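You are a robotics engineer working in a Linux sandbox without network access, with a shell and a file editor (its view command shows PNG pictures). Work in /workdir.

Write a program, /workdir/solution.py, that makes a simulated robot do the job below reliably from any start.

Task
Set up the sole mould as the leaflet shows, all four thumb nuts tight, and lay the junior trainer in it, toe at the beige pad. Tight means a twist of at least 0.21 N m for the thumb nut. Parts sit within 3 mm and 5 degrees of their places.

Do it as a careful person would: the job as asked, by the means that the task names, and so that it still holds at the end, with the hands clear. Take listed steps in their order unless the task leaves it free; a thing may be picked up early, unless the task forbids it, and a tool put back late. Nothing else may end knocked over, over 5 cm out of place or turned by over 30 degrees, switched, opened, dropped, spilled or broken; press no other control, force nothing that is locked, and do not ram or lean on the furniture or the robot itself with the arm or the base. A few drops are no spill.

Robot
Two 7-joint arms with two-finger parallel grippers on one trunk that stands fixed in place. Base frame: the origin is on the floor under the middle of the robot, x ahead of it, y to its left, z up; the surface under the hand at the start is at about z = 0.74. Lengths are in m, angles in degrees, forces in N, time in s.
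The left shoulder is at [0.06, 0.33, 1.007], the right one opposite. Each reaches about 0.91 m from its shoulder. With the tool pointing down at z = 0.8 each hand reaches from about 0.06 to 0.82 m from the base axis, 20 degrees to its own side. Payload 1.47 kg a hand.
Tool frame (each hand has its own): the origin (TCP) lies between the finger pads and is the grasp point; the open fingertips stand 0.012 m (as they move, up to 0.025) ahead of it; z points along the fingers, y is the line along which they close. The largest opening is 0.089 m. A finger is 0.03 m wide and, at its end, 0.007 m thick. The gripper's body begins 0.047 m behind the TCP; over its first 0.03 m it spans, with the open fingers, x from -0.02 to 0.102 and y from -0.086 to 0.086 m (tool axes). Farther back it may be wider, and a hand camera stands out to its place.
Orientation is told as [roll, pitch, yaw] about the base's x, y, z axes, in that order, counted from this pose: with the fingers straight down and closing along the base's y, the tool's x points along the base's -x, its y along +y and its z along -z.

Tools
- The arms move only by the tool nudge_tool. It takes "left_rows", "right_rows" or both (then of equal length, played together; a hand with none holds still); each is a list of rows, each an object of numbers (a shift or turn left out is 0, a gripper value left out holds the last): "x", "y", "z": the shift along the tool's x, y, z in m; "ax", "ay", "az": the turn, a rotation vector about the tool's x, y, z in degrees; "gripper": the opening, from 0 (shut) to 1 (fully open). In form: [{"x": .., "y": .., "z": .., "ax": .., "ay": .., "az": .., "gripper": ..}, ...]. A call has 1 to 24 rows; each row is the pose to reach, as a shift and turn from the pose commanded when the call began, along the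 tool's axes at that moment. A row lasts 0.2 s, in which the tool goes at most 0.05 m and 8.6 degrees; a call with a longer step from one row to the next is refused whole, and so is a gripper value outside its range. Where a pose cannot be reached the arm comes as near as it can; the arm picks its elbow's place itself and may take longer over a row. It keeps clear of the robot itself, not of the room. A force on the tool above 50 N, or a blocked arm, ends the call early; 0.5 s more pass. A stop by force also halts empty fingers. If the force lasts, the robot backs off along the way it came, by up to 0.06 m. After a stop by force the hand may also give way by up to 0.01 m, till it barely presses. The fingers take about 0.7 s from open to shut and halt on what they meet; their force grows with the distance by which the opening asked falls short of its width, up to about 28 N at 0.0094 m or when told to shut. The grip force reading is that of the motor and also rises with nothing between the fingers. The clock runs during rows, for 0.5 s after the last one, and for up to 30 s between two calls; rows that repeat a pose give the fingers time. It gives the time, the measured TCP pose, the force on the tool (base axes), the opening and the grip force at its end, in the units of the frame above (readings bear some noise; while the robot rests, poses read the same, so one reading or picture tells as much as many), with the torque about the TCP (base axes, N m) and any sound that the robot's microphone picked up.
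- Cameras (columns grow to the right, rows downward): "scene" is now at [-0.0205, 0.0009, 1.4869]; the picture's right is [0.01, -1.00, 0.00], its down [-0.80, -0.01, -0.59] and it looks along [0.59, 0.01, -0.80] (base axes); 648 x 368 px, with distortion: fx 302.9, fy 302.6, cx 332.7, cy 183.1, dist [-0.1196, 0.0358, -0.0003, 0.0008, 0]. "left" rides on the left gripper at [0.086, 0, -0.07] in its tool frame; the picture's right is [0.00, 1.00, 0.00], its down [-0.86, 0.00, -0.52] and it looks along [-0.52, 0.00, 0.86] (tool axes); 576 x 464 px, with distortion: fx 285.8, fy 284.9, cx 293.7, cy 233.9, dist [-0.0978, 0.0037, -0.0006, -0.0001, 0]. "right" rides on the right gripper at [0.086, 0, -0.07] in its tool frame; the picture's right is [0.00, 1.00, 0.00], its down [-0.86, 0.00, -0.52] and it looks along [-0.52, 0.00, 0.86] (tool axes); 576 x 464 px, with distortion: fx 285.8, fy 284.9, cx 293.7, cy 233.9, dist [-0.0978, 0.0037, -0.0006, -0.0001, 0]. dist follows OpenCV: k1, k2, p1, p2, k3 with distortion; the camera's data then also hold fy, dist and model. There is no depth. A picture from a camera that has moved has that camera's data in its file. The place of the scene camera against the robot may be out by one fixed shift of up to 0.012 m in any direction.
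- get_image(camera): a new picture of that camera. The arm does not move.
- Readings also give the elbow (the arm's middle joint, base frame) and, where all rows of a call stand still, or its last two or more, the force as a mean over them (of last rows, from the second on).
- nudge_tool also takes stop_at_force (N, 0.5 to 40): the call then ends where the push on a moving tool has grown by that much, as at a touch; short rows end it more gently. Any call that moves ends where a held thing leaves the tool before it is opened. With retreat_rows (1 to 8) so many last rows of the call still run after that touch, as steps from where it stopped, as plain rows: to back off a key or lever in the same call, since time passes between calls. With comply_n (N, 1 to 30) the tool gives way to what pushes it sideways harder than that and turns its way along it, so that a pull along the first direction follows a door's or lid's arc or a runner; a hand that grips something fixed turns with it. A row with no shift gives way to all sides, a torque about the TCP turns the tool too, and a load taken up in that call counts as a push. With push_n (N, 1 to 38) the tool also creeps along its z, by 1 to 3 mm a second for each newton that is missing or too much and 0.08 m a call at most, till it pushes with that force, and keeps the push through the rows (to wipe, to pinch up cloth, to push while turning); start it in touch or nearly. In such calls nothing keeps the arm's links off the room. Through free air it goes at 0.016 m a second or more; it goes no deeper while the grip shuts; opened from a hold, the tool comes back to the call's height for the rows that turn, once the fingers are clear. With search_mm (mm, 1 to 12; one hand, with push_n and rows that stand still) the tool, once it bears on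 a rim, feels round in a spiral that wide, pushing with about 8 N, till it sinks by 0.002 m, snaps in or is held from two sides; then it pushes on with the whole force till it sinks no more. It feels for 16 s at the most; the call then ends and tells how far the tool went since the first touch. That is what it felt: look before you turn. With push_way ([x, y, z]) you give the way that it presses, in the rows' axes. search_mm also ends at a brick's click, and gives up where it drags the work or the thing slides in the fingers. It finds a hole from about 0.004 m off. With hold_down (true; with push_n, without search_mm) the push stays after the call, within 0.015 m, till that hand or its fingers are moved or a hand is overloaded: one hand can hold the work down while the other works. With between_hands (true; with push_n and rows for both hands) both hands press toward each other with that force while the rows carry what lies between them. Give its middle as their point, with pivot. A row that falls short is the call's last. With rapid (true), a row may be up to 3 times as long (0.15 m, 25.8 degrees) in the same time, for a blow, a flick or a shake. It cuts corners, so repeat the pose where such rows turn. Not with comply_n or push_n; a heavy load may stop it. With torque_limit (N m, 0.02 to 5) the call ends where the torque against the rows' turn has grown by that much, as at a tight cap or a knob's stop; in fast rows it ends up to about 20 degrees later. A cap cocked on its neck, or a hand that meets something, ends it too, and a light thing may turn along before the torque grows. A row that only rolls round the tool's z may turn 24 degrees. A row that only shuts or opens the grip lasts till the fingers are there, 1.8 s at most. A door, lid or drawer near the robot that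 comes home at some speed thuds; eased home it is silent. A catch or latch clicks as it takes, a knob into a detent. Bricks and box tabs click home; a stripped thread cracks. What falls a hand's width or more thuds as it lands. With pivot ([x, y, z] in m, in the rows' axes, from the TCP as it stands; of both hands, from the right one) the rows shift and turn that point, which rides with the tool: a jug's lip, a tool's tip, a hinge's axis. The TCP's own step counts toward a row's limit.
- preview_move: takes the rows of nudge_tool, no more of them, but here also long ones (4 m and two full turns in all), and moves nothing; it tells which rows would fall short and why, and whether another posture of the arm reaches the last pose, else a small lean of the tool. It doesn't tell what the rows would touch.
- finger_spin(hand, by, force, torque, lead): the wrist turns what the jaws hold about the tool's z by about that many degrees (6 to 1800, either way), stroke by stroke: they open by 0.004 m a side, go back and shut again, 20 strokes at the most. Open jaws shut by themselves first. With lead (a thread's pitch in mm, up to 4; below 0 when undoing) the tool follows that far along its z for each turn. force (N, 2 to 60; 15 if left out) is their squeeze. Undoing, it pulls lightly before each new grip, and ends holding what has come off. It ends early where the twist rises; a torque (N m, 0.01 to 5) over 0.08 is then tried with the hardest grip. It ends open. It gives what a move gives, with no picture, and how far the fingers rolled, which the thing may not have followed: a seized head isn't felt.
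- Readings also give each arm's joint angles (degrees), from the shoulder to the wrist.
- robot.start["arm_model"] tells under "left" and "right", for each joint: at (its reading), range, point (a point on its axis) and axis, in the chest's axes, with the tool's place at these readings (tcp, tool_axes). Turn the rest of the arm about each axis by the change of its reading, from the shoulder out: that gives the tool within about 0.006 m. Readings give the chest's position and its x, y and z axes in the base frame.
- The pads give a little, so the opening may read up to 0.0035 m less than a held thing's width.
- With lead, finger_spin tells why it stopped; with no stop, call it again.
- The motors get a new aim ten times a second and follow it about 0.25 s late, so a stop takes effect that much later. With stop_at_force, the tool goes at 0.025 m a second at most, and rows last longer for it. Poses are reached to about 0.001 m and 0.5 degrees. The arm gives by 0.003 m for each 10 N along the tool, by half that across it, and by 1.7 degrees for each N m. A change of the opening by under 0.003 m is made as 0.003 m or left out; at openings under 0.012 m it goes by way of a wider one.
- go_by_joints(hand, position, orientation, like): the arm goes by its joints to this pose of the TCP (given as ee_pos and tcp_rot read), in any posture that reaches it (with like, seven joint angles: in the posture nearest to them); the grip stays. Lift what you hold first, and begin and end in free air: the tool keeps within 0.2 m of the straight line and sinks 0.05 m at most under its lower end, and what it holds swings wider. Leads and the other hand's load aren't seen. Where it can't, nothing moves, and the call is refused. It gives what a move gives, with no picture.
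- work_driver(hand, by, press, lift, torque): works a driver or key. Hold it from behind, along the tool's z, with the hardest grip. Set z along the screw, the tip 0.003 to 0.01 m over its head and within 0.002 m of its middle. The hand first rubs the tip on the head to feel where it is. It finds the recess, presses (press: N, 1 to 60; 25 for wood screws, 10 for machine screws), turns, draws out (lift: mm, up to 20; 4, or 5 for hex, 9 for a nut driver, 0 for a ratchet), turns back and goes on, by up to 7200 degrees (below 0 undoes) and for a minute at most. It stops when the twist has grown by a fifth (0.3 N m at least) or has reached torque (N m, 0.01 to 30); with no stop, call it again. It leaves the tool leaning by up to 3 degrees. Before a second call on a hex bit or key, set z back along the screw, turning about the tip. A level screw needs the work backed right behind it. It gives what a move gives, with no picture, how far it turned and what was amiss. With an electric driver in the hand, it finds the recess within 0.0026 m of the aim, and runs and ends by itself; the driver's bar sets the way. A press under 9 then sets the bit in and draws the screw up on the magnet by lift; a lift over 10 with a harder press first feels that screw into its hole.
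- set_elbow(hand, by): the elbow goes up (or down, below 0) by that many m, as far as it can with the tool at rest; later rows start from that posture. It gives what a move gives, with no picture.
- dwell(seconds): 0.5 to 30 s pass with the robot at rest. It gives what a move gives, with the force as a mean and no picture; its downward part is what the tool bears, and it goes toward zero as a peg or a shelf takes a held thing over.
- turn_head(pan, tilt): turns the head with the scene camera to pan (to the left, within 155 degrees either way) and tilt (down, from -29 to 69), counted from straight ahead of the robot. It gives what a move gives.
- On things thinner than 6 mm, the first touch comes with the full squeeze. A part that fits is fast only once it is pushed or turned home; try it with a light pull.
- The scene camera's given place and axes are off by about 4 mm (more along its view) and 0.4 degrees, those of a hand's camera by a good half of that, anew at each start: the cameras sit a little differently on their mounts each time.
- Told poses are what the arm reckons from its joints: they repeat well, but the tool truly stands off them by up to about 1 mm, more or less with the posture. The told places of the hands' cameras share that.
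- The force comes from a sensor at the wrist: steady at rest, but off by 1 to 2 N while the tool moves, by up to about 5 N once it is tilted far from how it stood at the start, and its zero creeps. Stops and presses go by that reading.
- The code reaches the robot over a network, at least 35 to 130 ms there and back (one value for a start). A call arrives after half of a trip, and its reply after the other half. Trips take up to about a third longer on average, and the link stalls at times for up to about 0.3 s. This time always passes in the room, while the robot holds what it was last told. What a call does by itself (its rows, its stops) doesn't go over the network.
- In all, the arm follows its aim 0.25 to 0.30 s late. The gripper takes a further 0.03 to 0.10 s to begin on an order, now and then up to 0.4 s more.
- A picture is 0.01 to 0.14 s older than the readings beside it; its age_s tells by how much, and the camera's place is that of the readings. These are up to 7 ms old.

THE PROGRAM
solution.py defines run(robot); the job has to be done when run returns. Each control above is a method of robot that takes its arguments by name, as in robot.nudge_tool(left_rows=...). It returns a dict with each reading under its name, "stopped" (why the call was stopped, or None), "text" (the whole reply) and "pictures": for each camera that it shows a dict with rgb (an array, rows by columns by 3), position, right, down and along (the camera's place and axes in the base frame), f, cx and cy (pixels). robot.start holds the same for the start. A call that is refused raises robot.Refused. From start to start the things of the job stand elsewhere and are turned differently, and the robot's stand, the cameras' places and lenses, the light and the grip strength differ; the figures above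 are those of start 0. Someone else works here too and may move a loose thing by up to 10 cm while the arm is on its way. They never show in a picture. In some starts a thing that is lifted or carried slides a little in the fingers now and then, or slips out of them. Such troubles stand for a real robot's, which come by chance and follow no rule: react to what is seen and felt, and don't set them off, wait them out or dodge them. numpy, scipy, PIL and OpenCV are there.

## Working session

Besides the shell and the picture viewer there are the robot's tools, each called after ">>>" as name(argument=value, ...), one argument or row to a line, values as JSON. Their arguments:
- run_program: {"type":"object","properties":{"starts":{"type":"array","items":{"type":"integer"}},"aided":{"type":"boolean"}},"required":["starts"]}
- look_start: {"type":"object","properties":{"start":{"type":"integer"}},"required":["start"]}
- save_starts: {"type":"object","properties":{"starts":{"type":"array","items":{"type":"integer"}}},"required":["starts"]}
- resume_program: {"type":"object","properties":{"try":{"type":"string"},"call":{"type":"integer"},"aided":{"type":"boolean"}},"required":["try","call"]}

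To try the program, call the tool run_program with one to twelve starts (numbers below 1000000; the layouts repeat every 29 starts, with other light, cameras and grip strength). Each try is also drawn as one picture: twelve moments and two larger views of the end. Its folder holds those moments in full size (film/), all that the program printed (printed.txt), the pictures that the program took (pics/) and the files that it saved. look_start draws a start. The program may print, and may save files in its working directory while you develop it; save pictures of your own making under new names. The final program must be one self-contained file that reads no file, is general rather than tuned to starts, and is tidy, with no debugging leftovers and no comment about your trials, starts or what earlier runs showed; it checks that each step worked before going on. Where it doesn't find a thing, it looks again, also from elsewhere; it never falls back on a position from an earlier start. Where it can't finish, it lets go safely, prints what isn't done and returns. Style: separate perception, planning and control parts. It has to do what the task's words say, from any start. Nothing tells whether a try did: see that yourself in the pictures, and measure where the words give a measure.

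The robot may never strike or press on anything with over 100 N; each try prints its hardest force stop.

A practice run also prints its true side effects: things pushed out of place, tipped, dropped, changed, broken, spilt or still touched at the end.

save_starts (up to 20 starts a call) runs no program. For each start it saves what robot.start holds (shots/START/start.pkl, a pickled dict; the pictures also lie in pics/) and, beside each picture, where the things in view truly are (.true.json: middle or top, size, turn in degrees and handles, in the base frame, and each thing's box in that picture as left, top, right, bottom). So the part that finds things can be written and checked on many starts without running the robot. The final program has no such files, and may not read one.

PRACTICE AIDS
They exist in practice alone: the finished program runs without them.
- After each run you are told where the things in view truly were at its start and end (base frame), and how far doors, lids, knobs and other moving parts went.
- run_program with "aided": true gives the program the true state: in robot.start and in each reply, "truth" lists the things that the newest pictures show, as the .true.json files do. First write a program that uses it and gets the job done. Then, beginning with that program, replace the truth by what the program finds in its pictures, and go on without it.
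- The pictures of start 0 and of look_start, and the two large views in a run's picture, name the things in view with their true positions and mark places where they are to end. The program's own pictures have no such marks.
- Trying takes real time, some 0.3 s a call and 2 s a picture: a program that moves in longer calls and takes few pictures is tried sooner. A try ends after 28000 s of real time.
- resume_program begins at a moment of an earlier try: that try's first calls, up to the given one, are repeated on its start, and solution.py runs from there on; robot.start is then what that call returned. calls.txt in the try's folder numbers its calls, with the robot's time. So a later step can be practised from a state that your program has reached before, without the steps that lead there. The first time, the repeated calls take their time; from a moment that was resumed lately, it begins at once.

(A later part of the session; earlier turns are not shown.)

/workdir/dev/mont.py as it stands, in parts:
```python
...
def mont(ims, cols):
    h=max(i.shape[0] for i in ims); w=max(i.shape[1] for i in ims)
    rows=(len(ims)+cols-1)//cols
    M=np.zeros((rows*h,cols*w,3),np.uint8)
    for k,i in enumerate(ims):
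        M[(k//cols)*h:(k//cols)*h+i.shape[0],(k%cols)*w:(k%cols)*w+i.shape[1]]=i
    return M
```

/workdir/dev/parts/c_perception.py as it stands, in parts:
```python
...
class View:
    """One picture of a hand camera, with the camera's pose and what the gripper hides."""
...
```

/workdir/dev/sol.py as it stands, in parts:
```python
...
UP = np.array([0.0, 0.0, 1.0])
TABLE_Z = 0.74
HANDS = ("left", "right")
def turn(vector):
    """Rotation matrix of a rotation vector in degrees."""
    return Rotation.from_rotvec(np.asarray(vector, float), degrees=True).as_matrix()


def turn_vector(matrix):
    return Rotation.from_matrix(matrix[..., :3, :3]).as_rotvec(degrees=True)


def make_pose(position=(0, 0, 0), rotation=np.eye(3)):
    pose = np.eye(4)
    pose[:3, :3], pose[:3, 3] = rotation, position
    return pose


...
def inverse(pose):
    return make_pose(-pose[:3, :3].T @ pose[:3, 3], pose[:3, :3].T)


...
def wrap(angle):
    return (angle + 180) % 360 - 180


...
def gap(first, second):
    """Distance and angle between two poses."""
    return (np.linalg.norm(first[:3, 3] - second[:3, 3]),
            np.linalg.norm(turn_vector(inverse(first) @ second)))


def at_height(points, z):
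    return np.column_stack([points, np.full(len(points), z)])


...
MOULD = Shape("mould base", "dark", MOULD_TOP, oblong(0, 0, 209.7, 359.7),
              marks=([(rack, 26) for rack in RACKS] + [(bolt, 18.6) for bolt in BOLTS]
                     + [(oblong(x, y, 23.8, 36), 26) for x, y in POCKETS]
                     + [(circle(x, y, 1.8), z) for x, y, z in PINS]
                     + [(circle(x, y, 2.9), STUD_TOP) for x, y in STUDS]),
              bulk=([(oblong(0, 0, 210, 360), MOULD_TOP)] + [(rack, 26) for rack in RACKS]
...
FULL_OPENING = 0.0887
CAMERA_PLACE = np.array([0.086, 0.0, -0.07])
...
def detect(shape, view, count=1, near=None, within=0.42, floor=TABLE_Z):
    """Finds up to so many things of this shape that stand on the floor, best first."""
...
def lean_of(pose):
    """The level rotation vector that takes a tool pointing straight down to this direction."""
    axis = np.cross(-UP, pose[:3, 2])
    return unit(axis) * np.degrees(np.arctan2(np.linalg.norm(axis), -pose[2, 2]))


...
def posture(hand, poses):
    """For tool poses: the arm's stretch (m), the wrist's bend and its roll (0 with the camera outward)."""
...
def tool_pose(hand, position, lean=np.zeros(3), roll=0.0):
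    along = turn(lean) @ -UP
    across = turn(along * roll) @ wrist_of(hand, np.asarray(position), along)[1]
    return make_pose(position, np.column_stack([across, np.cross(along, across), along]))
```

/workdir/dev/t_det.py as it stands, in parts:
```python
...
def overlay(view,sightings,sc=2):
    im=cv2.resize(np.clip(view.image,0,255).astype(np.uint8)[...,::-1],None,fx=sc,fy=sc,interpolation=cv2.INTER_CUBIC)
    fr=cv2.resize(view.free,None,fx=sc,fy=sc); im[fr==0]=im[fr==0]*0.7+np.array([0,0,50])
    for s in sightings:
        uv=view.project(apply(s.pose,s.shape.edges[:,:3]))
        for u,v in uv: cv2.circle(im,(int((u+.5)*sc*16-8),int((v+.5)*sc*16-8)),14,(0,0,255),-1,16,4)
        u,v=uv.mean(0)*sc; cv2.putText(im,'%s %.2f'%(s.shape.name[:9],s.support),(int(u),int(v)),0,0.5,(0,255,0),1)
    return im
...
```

```bash
cd /workdir && cat dev/exp1.py dev/t_det.py dev/truth.py dev/mont.py dev/build.py; cat runs/006_start0/printed.txt | cut -c1-260 | head -120
```

```text
import pickle
np.set_printoptions(precision=2,suppress=True,linewidth=160)
class XArm:
    def __init__(s,robot,h):
        s.r=robot; s.h=h; s.last=robot.start; s.cmd=s.pose(); s.mount=np.eye(4); s.log=[]
    def pose(s): return make_pose(s.last[s.h+'_ee_pos'],Rotation.from_euler('xyz',s.last[s.h+'_tcp_rot'],degrees=True).as_matrix()@np.diag([-1.,1,-1]))
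    def rows(s,poses,grip=None,**kw):
        rows=[]
        for P in poses:
            D=inverse(s.cmd)@P; r=dict(zip(('x','y','z','ax','ay','az'),map(float,np.r_[D[:3,3],turn_vector(D)])))
            if grip is not None: r['gripper']=grip
            rows.append(r)
        s.last=s.r.nudge_tool(**{s.h+'_rows':rows},**kw)
        s.cmd=s.pose() if s.last['stopped'] else poses[-1]
        return s.last
    def err(s,T=None):
        T=s.cmd if T is None else T; P=s.pose(); return np.r_[(P[:3,3]-T[:3,3])*1000,turn_vector(P@inverse(T))]
    def move(s,T,grip=None,step=0.04,astep=7.5,**kw):
        h=s.h
        for it in range(6):
            A=s.cmd; j7=s.last[h+'_joint angles'][6]*(-1 if h=='left' else 1)
            r0=j7+wrap(posture(h,A)[2]-j7); r1=posture(h,T)[2]
            at=lambda f: tool_pose(h,A[:3,3]*(1-f)+T[:3,3]*f,lean_of(A)*(1-f)+lean_of(T)*f,r0*(1-f)+r1*f)
            P=[at(x) for x in np.linspace(0,1,21)]
            n=max(1,int(np.ceil(20*max(max(gap(a,b)[0]/step,gap(a,b)[1]/astep) for a,b in zip(P,P[1:])))))
            s.rows([at(k/n) for k in range(1,min(n,24)+1)],grip,**kw)
            if n<=24 or s.last['stopped']: break
    def look(s):
        p=s.r.get_image(camera=s.h)['pictures'][s.h]; s.log.append((p,{k:v for k,v in s.last.items() if k!='pictures'},s.mount)); pickle.dump(s.log,open('views.pkl','wb'))
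        return View(p,s.last[s.h+'_gripper_width'],s.mount)
    def say(s,t=''):
        L=s.last;h=s.h; print(t,'t',L['time'],'p',L[h+'_ee_pos'],'F',L[h+'_force'],'T',L[h+'_ft_torque'],'w',L[h+'_gripper_width'],L[h+'_finger_force'],L['stopped'],[l for l in L['text'].split('\n') if not l.startswith(('left','right','chest','head','time','stopped'))])
def run(robot):
    a=XArm(robot,'right'); l=XArm(robot,'left'); h='right'
    m=detect(MOULD,View(robot.start['pictures']['left'],FULL_OPENING))[0].pose
    m=min([m,m@flat_pose(0,0,0,180)],key=lambda p:-p[0,1])
    l.move(tool_pose('left',[0.35,0.5,1.05],roll=120)); print(l.err())
    V=[]
    for roll,lean in ((-150,0),(-60,0),(20,15),(110,0)):
        T=tool_pose(h,m[:3,3]+[-0.02,0,0.17],np.array([0.5,-0.8,0])*lean,roll); a.move(T); print(a.err(),posture(h,T),a.last['right_joint angles']); V.append(a.look())
    a.mount,M=calibrate(V,m); print(a.mount[:3,3]*1000,turn_vector(a.mount),M.place*1000,yaw_of(M.pose),M.support)
    T=tool_pose(h,[0.64,-0.25,0.86],roll=0); a.move(T); print(a.err())
    rng=np.random.default_rng(0)
    for size in (10,3,1.5,1,0.5):
        for k in range(4):
            T=make_pose(T[:3,3]+unit(rng.normal(size=3))*size*MM,turn(unit(rng.normal(size=3))*size*0.2)@T[:3,:3]); a.rows([T]); print(size,a.err())
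    for k in range(6):
        T=make_pose(T[:3,3]+unit(rng.normal(size=3))*0.5*MM,turn(unit(rng.normal(size=3))*0.2)@T[:3,:3]); a.rows([raised(T,0.004),T]); print('hop',a.err())
    for k in range(6):
        T=make_pose(T[:3,3]+unit(rng.normal(size=3))*0.5*MM,turn(unit(rng.normal(size=3))*0.2)@T[:3,:3]); a.rows([T@make_pose([.003,.003,-.003],turn([1.5,1.5,1.5])),T]); print('hop6',a.err())
    v=a.look(); N=detect(NUT,v,4); print([(n.place,n.support) for n in N])
    n=min(N,key=lambda n:n.place[0])
    G=tool_pose(h,n.place+[0,0,0.004+0.025],roll=60)
    a.move(raised(G,0.04),grip=0.5); a.rows([raised(G,0.02),G]); a.say('down'); a.rows([G],grip=0); a.say('closed'); a.move(raised(G,0.1)); a.say('lifted')
    held=inverse(G)@n.pose
    S=apply(M.pose,np.array([30,-148,80])*MM); T=tool_pose(h,S+[0,0,0.029+0.005],roll=0); a.move(raised(T,0.03)); a.move(T); 
    v=a.look(); s=fit_pose(NUT,a.pose()@held,[v],(3,1,3,0.5,3,0.01),frame=a.pose()); held2=inverse(a.pose())@s.pose; print('held',held[:3,3]*1000,held2[:3,3]*1000,s.support,tilt_of(s.pose))
    T=shifted(a.cmd,S+[0,0,0.005]-s.place); a.rows([raised(T,0.003),T]); print('off',(apply(a.pose(),held2[:3,3])-S)*1000)
    a.move(raised(T,-0.025),step=0.002,stop_at_force=4); a.say('touch'); print('off',(apply(a.pose(),held2[:3,3])-S)*1000); a.look()
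    for k in range(5):
        a.last=robot.finger_spin(hand=h,by=360 if k<2 else 1440,lead=1.25,torque=0.25); a.cmd=a.pose(); a.say('spin'); v=a.look()
        best=max((fit_pose(NUT,flat_pose(S[0],S[1],S[2]-dz),[v],(.3,.3,3,1,1,.01)) for dz in np.arange(0,0.03,0.003)),key=lambda s:s.support); print('nut',(best.place-S)*1000,best.support)
    a.move(raised(a.cmd,0.06),grip=0.6); a.look()
import time,sys
from sol import *; from truth import *
NAMES={'brown sole pad':SOLE_PAD,'wall block':BLOCK,'slotted cover':COVER,'yellow side pad':SIDE_PAD,'grey heel pad':HEEL_PAD,'beige toe pad':TOE_PAD,'heel clamp plate':HEEL_PLATE,'toe clamp plate':TOE_PLATE,'junior trainer':TRAINER}
def overlay(view,sightings,sc=2):
    im=cv2.resize(np.clip(view.image,0,255).astype(np.uint8)[...,::-1],None,fx=sc,fy=sc,interpolation=cv2.INTER_CUBIC)
    fr=cv2.resize(view.free,None,fx=sc,fy=sc); im[fr==0]=im[fr==0]*0.7+np.array([0,0,50])
    for s in sightings:
        uv=view.project(apply(s.pose,s.shape.edges[:,:3]))
        for u,v in uv: cv2.circle(im,(int((u+.5)*sc*16-8),int((v+.5)*sc*16-8)),14,(0,0,255),-1,16,4)
        u,v=uv.mean(0)*sc; cv2.putText(im,'%s %.2f'%(s.shape.name[:9],s.support),(int(u),int(v)),0,0.5,(0,255,0),1)
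    return im
if __name__=='__main__':
    out={}
    for s in range(29):
        d=start(s); t=time.time(); V=[View(d['pictures'][h],0.0887) for h in HANDS]
        S=[x for v in V for x in detect(MOULD,v)]
        print(s,[(np.round(x.place[:2],3).tolist(),round(yaw_of(x.pose),1),round(x.support,2),round(x.shown,2)) for x in S],'%.1f'%(time.time()-t))
        if S: out[s]=S[0].pose
    pickle.dump(out,open('/workdir/tmp/moulds.pkl','wb'))
    cv2.imwrite('/workdir/tmp/a.png',np.hstack([overlay(v,S[:1],1.4) for v in V]))
import json, pickle, numpy as np
def truth(s):
    out=[]
    for c in ('scene','left','right'):
        for t in json.load(open(f'/workdir/shots/{s}/pics/000_{c}.true.json'))['things']:
            if not any(o['name']==t['name'] and o.get('centre')==t.get('centre') for o in out): out.append(t)
    return out
def start(s): return pickle.load(open(f'/workdir/shots/{s}/start.pkl','rb'))
import cv2, numpy as np, sys
def mont(ims, cols):
    h=max(i.shape[0] for i in ims); w=max(i.shape[1] for i in ims)
    rows=(len(ims)+cols-1)//cols
    M=np.zeros((rows*h,cols*w,3),np.uint8)
    for k,i in enumerate(ims):
        M[(k//cols)*h:(k//cols)*h+i.shape[0],(k%cols)*w:(k%cols)*w+i.shape[1]]=i
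    return M
import glob,sys
src=''.join(open(f).read() for f in sorted(glob.glob('/workdir/dev/parts/*.py')))
open('/workdir/dev/sol.py','w').write(src.rstrip()+'\n')
if len(sys.argv)>1:
    extra=''.join('\n\n'+open('/workdir/dev/'+f).read() for f in sys.argv[1:] if f!='final')
    open('/workdir/solution.py','w').write(src.rstrip()+'\n'+extra)
[-0.4   0.5  -0.4  -0.1   0.1   0.12]
[-0.01  0.43  0.09  0.02 -0.1  -0.23] (np.float64(0.5606303598071106), np.float64(65.25559529691783), np.float64(-150.0)) [54.2, 32.6, -19.7, 83.4, 11.5, 65.8, -156.4]
[-0.41  0.83 -0.21  0.03 -0.2  -0.33] (np.float64(0.5606303598071106), np.float64(65.25559529691783), np.float64(-59.99999999999999)) [65.4, 36.0, -35.5, 83.0, 21.5, 67.7, -72.1]
[ 0.09 -0.17 -0.01  0.23  0.11 -0.23] (np.float64(0.49830894830420785), np.float64(41.69167430128826), np.float64(20.000000000000007)) [84.8, 32.6, -53.4, 101.4, 33.5, 47.4, -0.9]
[-0.41  0.53  0.29  0.   -0.32 -0.03] (np.float64(0.5606303598071106), np.float64(65.25559529691783), np.float64(109.99999999999999)) [81.3, 49.2, -64.2, 81.3, 44.3, 76.6, 86.1]
[-1.91 -0.55 -2.37] [-0.23 -0.04 -0.15] [554.57  60.8  739.74] -89.78542817402226 0.901326448797543
[ 0.1  -0.1   0.2  -0.09 -0.11  0.05]
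10 [ 0.01  0.28  1.48 -0.15 -0.16 -0.26]
10 [ 0.7   0.3   1.68  0.14 -0.02 -0.08]
10 [ 0.08  0.83  0.39 -0.    0.04  0.3 ]
10 [ 0.63  0.28  0.23  0.01 -0.05 -0.25]
3 [0.32 0.74 0.23 0.04 0.13 0.19]
3 [ 0.53  0.65  0.59  0.07 -0.08 -0.19]
3 [ 0.33  1.12  0.1   0.05 -0.02  0.07]
3 [ 0.27  0.34 -0.1   0.03  0.22  0.09]
1.5 [ 0.38  0.27  0.06  0.19  0.2  -0.16]
1.5 [ 0.94  0.45  1.01  0.16 -0.16  0.07]
1.5 [ 0.15  0.17  0.69  0.39 -0.31  0.19]
1.5 [ 0.05  0.25 -0.05  0.15 -0.21  0.06]
1 [ 0.49  0.53  0.01  0.3  -0.13 -0.05]
1 [ 0.26  1.04 -0.19 -0.09 -0.16  0.18]
1 [ 0.19  0.53  0.54 -0.21 -0.09  0.03]
1 [ 0.27  0.48  0.6  -0.09 -0.13 -0.13]
0.5 [ 0.11  0.38  0.05 -0.01 -0.16 -0.18]
0.5 [ 0.07  0.86 -0.26  0.07 -0.12 -0.22]
0.5 [ 0.65  0.68 -0.04  0.02 -0.08  0.19]
0.5 [ 0.45  0.1   0.76 -0.02 -0.14  0.12]
hop [ 0.51 -0.07  0.73  0.15 -0.12  0.12]
hop [0.57 0.15 1.01 0.29 0.02 0.18]
hop [ 0.64  0.57  0.21  0.19 -0.11  0.07]
hop [ 0.58  0.34  0.55  0.07 -0.22 -0.04]
hop [ 0.7   0.03  0.74  0.08 -0.1  -0.3 ]
hop [ 0.76 -0.22  0.01  0.15 -0.1  -0.01]
hop6 [ 0.63 -0.27  0.79 -0.19 -0.04 -0.13]
hop6 [ 0.27 -0.41  0.31 -0.12  0.16 -0.02]
hop6 [ 0.59  0.58 -0.13  0.07  0.01 -0.08]
hop6 [ 0.7   0.72  0.43  0.23 -0.07 -0.04]
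hop6 [ 0.78  0.25 -0.12  0.07  0.12 -0.1 ]
hop6 [ 0.04  0.89 -0.04  0.1  -0.23 -0.  ]
[(array([ 0.71, -0.24,  0.74]), np.float64(1.0)), (array([ 0.75, -0.34,  0.74]), np.float64(1.0)), (array([ 0.65, -0.25,  0.74]), np.float64(0.9424641132354736))]
down t 55.4 p [0.6524, -0.2491, 0.7693] F [0.0, -0.3, 0.3] T [0.03, 0.0, 0.01] w 0.044 0.0 None []
closed t 56.4 p [0.6522, -0.2483, 0.769] F [0.4, 0.0, 0.4] T [0.03, 0.01, 0.0] w 0.0267 27.6 None []
lifted t 57.7 p [0.6518, -0.2482, 0.8696] F [0.1, 0.2, -0.6] T [-0.02, 0.02, -0.01] w 0.0267 27.8 None []
held [ 0.  0. 29.] [ 0.85 -0.58 30.04] 0.9793103448275863 0.12141280080941996
off [-0.27 -0.18  4.71]
touch t 65.2 p [0.4064, 0.0296, 0.8428] F [-0.1, 0.3, 0.4] T [0.01, 0.02, -0.01] w 0.0267 28.0 stopped in row 8 (right hand): the force on the tool changed by as much as was asked; the commanded pose now lies on the row's line, as far along as the tool got []
off [-0.03  0.46 -6.89]
spin t 84.4 p [0.4067, 0.0296, 0.841] F [0.3, -0.1, 0.5] T [0.01, 0.04, 0.0] w 0.0412 0.0 None ['fingers rolled: 360.0', 'strokes: 3']
nut [-0.49  0.42 -8.37] 1.0
spin t 112.4 p [0.4066, 0.0298, 0.84] F [0.4, -0.1, 0.4] T [0.01, 0.06, -0.01] w 0.0412 0.0 None ['fingers rolled: 360.0', 'strokes: 3']
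nut [-0.58  0.42 -8.82] 1.0
spin t 172.6 p [0.4069, 0.0301, 0.8371] F [0.6, -0.2, 0.5] T [0.03, 0.1, 0.0] w 0.0412 0.1 None ['fingers rolled: 890.0', 'strokes: 6']
nut [ -0.16   0.08 -12.18] 1.0
spin t 226.7 p [0.4069, 0.0301, 0.8341] F [0.4, -0.1, 0.4] T [0.0, 0.07, 0.0] w 0.0412 0.0 the twist at the wrist rose to the torque asked for ['fingers rolled: 533.0', 'strokes: 6']
nut [ -0.17   0.21 -14.58] 0.9894736842105263
spin t 238.4 p [0.4072, 0.0303, 0.8338] F [0.3, -0.3, 0.2] T [0.04, 0.06, 0.0] w 0.0412 0.1 the twist at the wrist rose to the torque asked for ['fingers rolled: 1.0', 'strokes: 2']
nut [ -0.01   0.04 -14.41] 0.9894736842105263
```

View /workdir/start0/pics/000_scene.png

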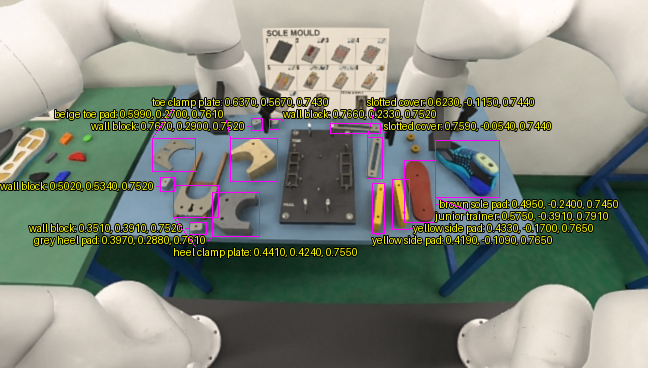

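```bash
cd /workdir/dev && cat > t1.py <<'E'
from t_det import *; from mont import mont
L=pickle.load(open('/workdir/runs/005_start0/views.pkl','rb'))
ims=[]
for i in (13,17,24,48,50,59):
    n,h,p,r,t=L[i]; v=View(p,r[h+'_gripper_width']); ims.append(overlay(v,[],1))
cv2.imwrite('/workdir/tmp/a.png',mont(ims,3))
print(L[13][4][:3])
E
python3 t1.py
```

```text
[{'name': 'brown sole pad', 'centre': [0.495, -0.24, 0.745], 'size': [0.073, 0.219, 0.01], 'yaw': -90.0, 'tilt': 0, 'foot_top_z': [0.74, 0.75]}, {'name': 'wall block', 'centre': [0.766, 0.233, 0.752], 'size': [0.022, 0.034, 0.024], 'yaw': 3.0, 'tilt': 0, 'foot_top_z': [0.74, 0.764]}, {'name': 'wall block', 'centre': [0.767, 0.29, 0.752], 'size': [0.022, 0.034, 0.024], 'yaw': -146.0, 'tilt': 0, 'foot_top_z': [0.74, 0.764]}]
```

View /workdir/tmp/a.png

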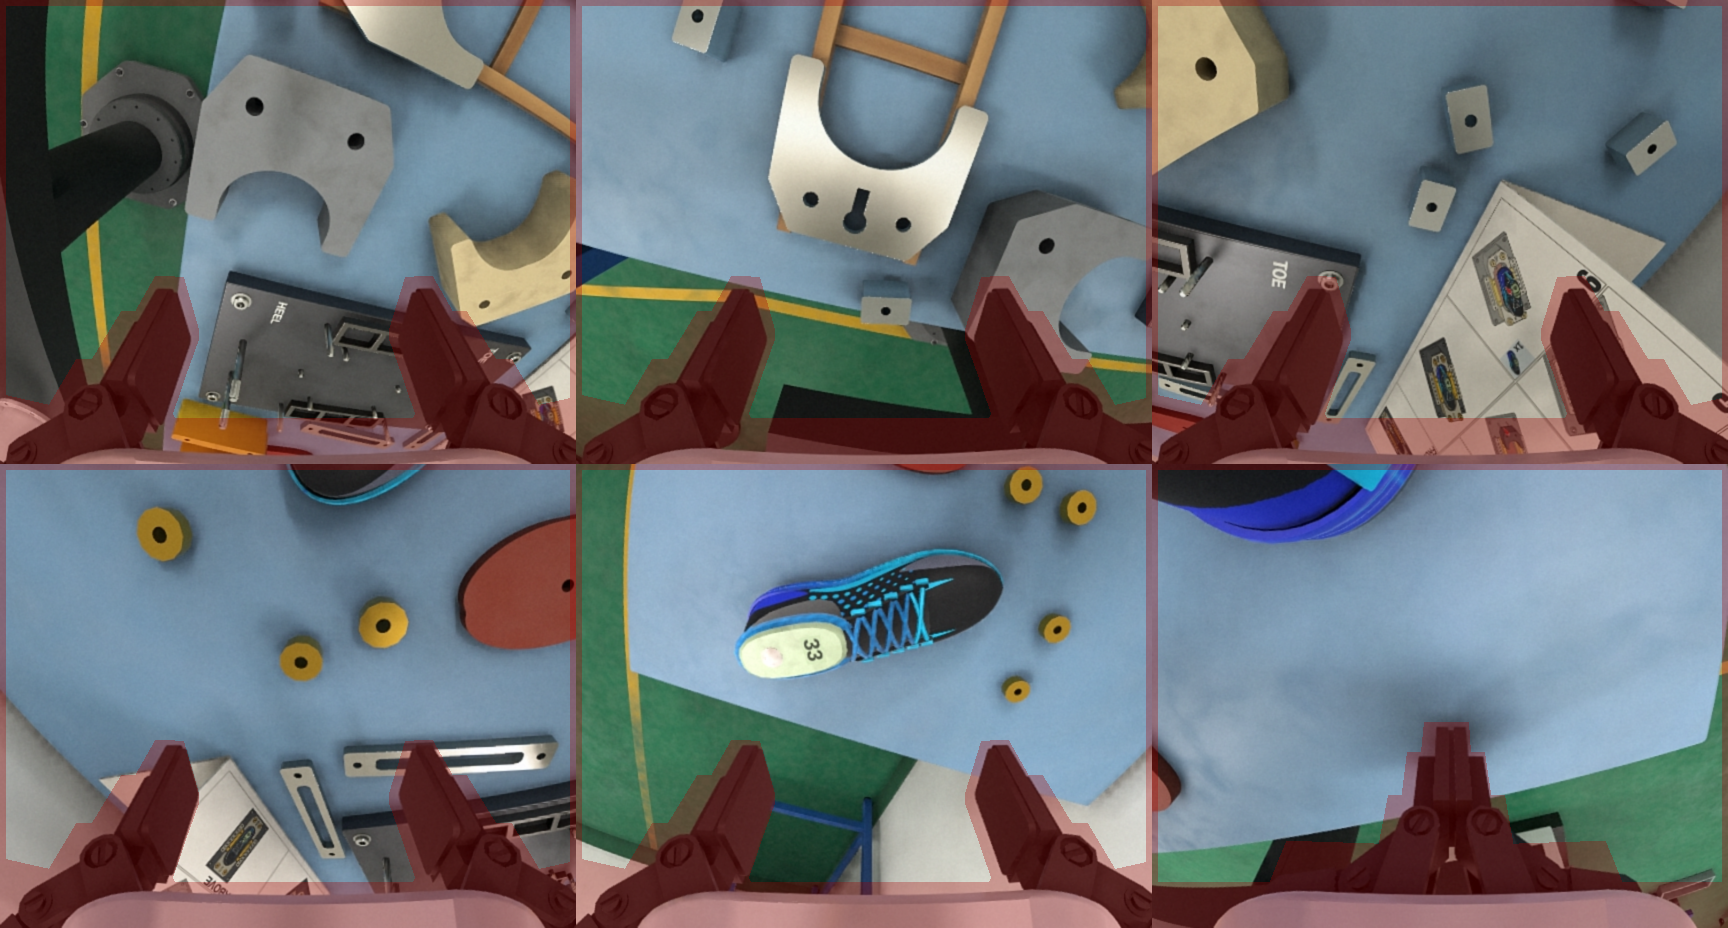

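```bash
cd /workdir/dev
cat > parts/f_control.py <<'E'
# ======================================================================================
# Control
# ======================================================================================

HAND_DOWN = np.diag([-1.0, 1.0, -1.0])
ROW_NAMES = ("x", "y", "z", "ax", "ay", "az")
MOST_ROWS = 24


class Arm:
    """One arm with its gripper and camera."""

    def __init__(self, robot, hand):
        self.robot, self.hand, self.readings = robot, hand, robot.start
        self.aim = self.pose          # the pose last commanded
        self.mount = np.eye(4)        # the camera's true pose against its told one
        self.table_colour = None

    def reading(self, name):
        return np.asarray(self.readings[f"{self.hand}_{name}"], float)

    @property
    def pose(self):
        rotation = Rotation.from_euler("xyz", self.reading("tcp_rot"), degrees=True).as_matrix()
        return make_pose(self.reading("ee_pos"), rotation @ HAND_DOWN)

    @property
    def opening(self):
        return float(self.reading("gripper_width"))

    @property
    def roll(self):
        """The wrist's roll, counted on the same side of its seam as the last joint."""
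        joint = self.reading("joint angles")[6] * (-1 if self.hand == "left" else 1)
        return joint + wrap(posture(self.hand, self.aim)[2] - joint)

    def _rows(self, poses, opening=None):
        steps = [inverse(self.aim) @ pose for pose in poses]
        grip = {} if opening is None else {"gripper": float(np.clip(opening / FULL_OPENING, 0, 1))}
        rows = [dict(zip(ROW_NAMES, np.r_[step[:3, 3], turn_vector(step)].tolist()), **grip) for step in steps]
        return {f"{self.hand}_rows": rows}

    def follow(self, poses, opening=None, **options):
        """Plays the poses as rows and tells whether the tool got to the last."""
        for first in range(0, len(poses), MOST_ROWS):
            batch = poses[first:first + MOST_ROWS]
            self.readings = self.robot.nudge_tool(**self._rows(batch, opening), **options)
            distance, angle = gap(self.pose, batch[-1])
            if self.readings["stopped"] or distance > 0.004 or angle > 2.5:
                self.aim = self.pose
                return False
            self.aim = blend(batch[-1], self.pose, 0.5)
        return True

    def move(self, *goals, opening=None, **options):
        return self.follow(sweep(self.hand, [self.aim, *goals], self.roll), opening, **options)

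    def look(self):
        picture = self.robot.get_image(camera=self.hand)["pictures"][self.hand]
        return View(picture, self.opening, self.mount, self.table_colour)


E
python3 - <<'E'
p='/workdir/dev/parts/a_geometry.py'
s=open(p).read()
s=s.replace('''def at_height(''','''def blend(first, second, share):
    """The pose that lies this share of the way from the first to the second."""
    step = inverse(first) @ second
    return first @ make_pose(step[:3, 3] * share, turn(turn_vector(step) * share))


def at_height(''')
open(p,'w').write(s)
p='/workdir/dev/parts/d_kin.py'
s=open(p).read().rstrip()+'''


def sweep(hand, stops, first_roll=None, step=0.042, angle=7.5):
    """Rows through the stops, along which the wrist rolls without crossing its seam."""
    rolls = [posture(hand, stop)[2] for stop in stops]
    rolls[0] = rolls[0] if first_roll is None else first_roll
    marks = [np.r_[stop[:3, 3], lean_of(stop), roll] for stop, roll in zip(stops, rolls)]
    rows = []
    for start, end in zip(marks, marks[1:]):
        def poses(count):
            return [tool_pose(hand, mark[:3], mark[3:6], mark[6]) for mark in np.linspace(start, end, count + 1)]

        pace = max((np.array(gap(*pair)) / (step, angle)).max() for pair in itertools.pairwise(poses(8)))
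        rows += poses(int(8 * pace) + 1)[1:]
    return rows


def camera_above(hand, x, y, height, heading):
    """A tool pose in which the free part of the picture looks straight down on (x, y)."""
    rotation = turn(UP * heading) @ turn((0, -15, 0)) @ np.diag([1.0, -1.0, -1.0])
    return make_pose(np.array([x, y, TABLE_Z + height]) - rotation @ CAMERA_PLACE, rotation)


'''
open(p,'w').write(s)
E
cat > exp2.py <<'E'
import pickle, time
np.set_printoptions(precision=2,suppress=True,linewidth=160)
def run(robot):
    t0=time.time()
    A={h:Arm(robot,h) for h in HANDS}; LOG=[]
    def look(a,name):
        r=robot.get_image(camera=a.hand); p=r['pictures'][a.hand]
        LOG.append((name,a.hand,p,{k:v for k,v in a.readings.items() if k not in('pictures','truth')},r.get('truth')))
        print(name,a.hand,a.readings['time'],(a.pose[:3,3]-a.aim[:3,3])*1000,np.array(posture(a.hand,a.aim)),a.reading('joint angles'),a.reading('elbow'))
        return View(p,a.opening)
    S=[x for h in HANDS for x in detect(MOULD,View(robot.start['pictures'][h],FULL_OPENING))]
    m=S[0].pose
    side={'left':1,'right':-1}
    A['right'].move(camera_above('right',0.6,-0.5,0.38,-90))
    for h in HANDS:
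        a=A[h]; s=side[h]
        for y in (0.52,0.32,0.12):
            print(a.move(camera_above(h,0.6,s*y+0.03,0.38,90*s))); look(a,'survey')
        for roll in (-140,-45,45,140)[::-s]:
            T=tool_pose(h,m[:3,3]+[-0.02,0,0.17],roll=roll); print(a.move(T)); look(a,'cal')
        print(a.move(tool_pose(h,[0.3,s*0.5,1.02],roll=0))); look(a,'park')
        a.readings=robot.set_elbow(hand=h,by=0.2); print(a.readings['text'][-300:],a.reading('joint angles'),a.reading('elbow'),a.readings['time'])
    pickle.dump(LOG,open('views.pkl','wb')); print('real',time.time()-t0,time.time())
E
python3 build.py exp2.py && python3 -c "
from sol import *
for h,s in (('left',1),('right',-1)):
  for y in (.52,.32,.12): print(np.round(posture(h,camera_above(h,.6,s*y+.03,.38,90*s)),2), camera_above(h,.6,s*y+.03,.38,90*s)[:3,3])
"
```

```text
[  0.54  71.53 -73.91] [0.6        0.48504771 1.03012675]
[  0.54  78.28 -93.97] [0.6        0.28504771 1.03012675]
[   0.61   92.06 -113.13] [0.6        0.08504771 1.03012675]
[ 0.53 72.96 79.73] [ 0.6        -0.42504771  1.03012675]
[  0.56  81.38 100.02] [ 0.6        -0.22504771  1.03012675]
[  0.64 101.29 118.12] [ 0.6        -0.02504771  1.03012675]
```

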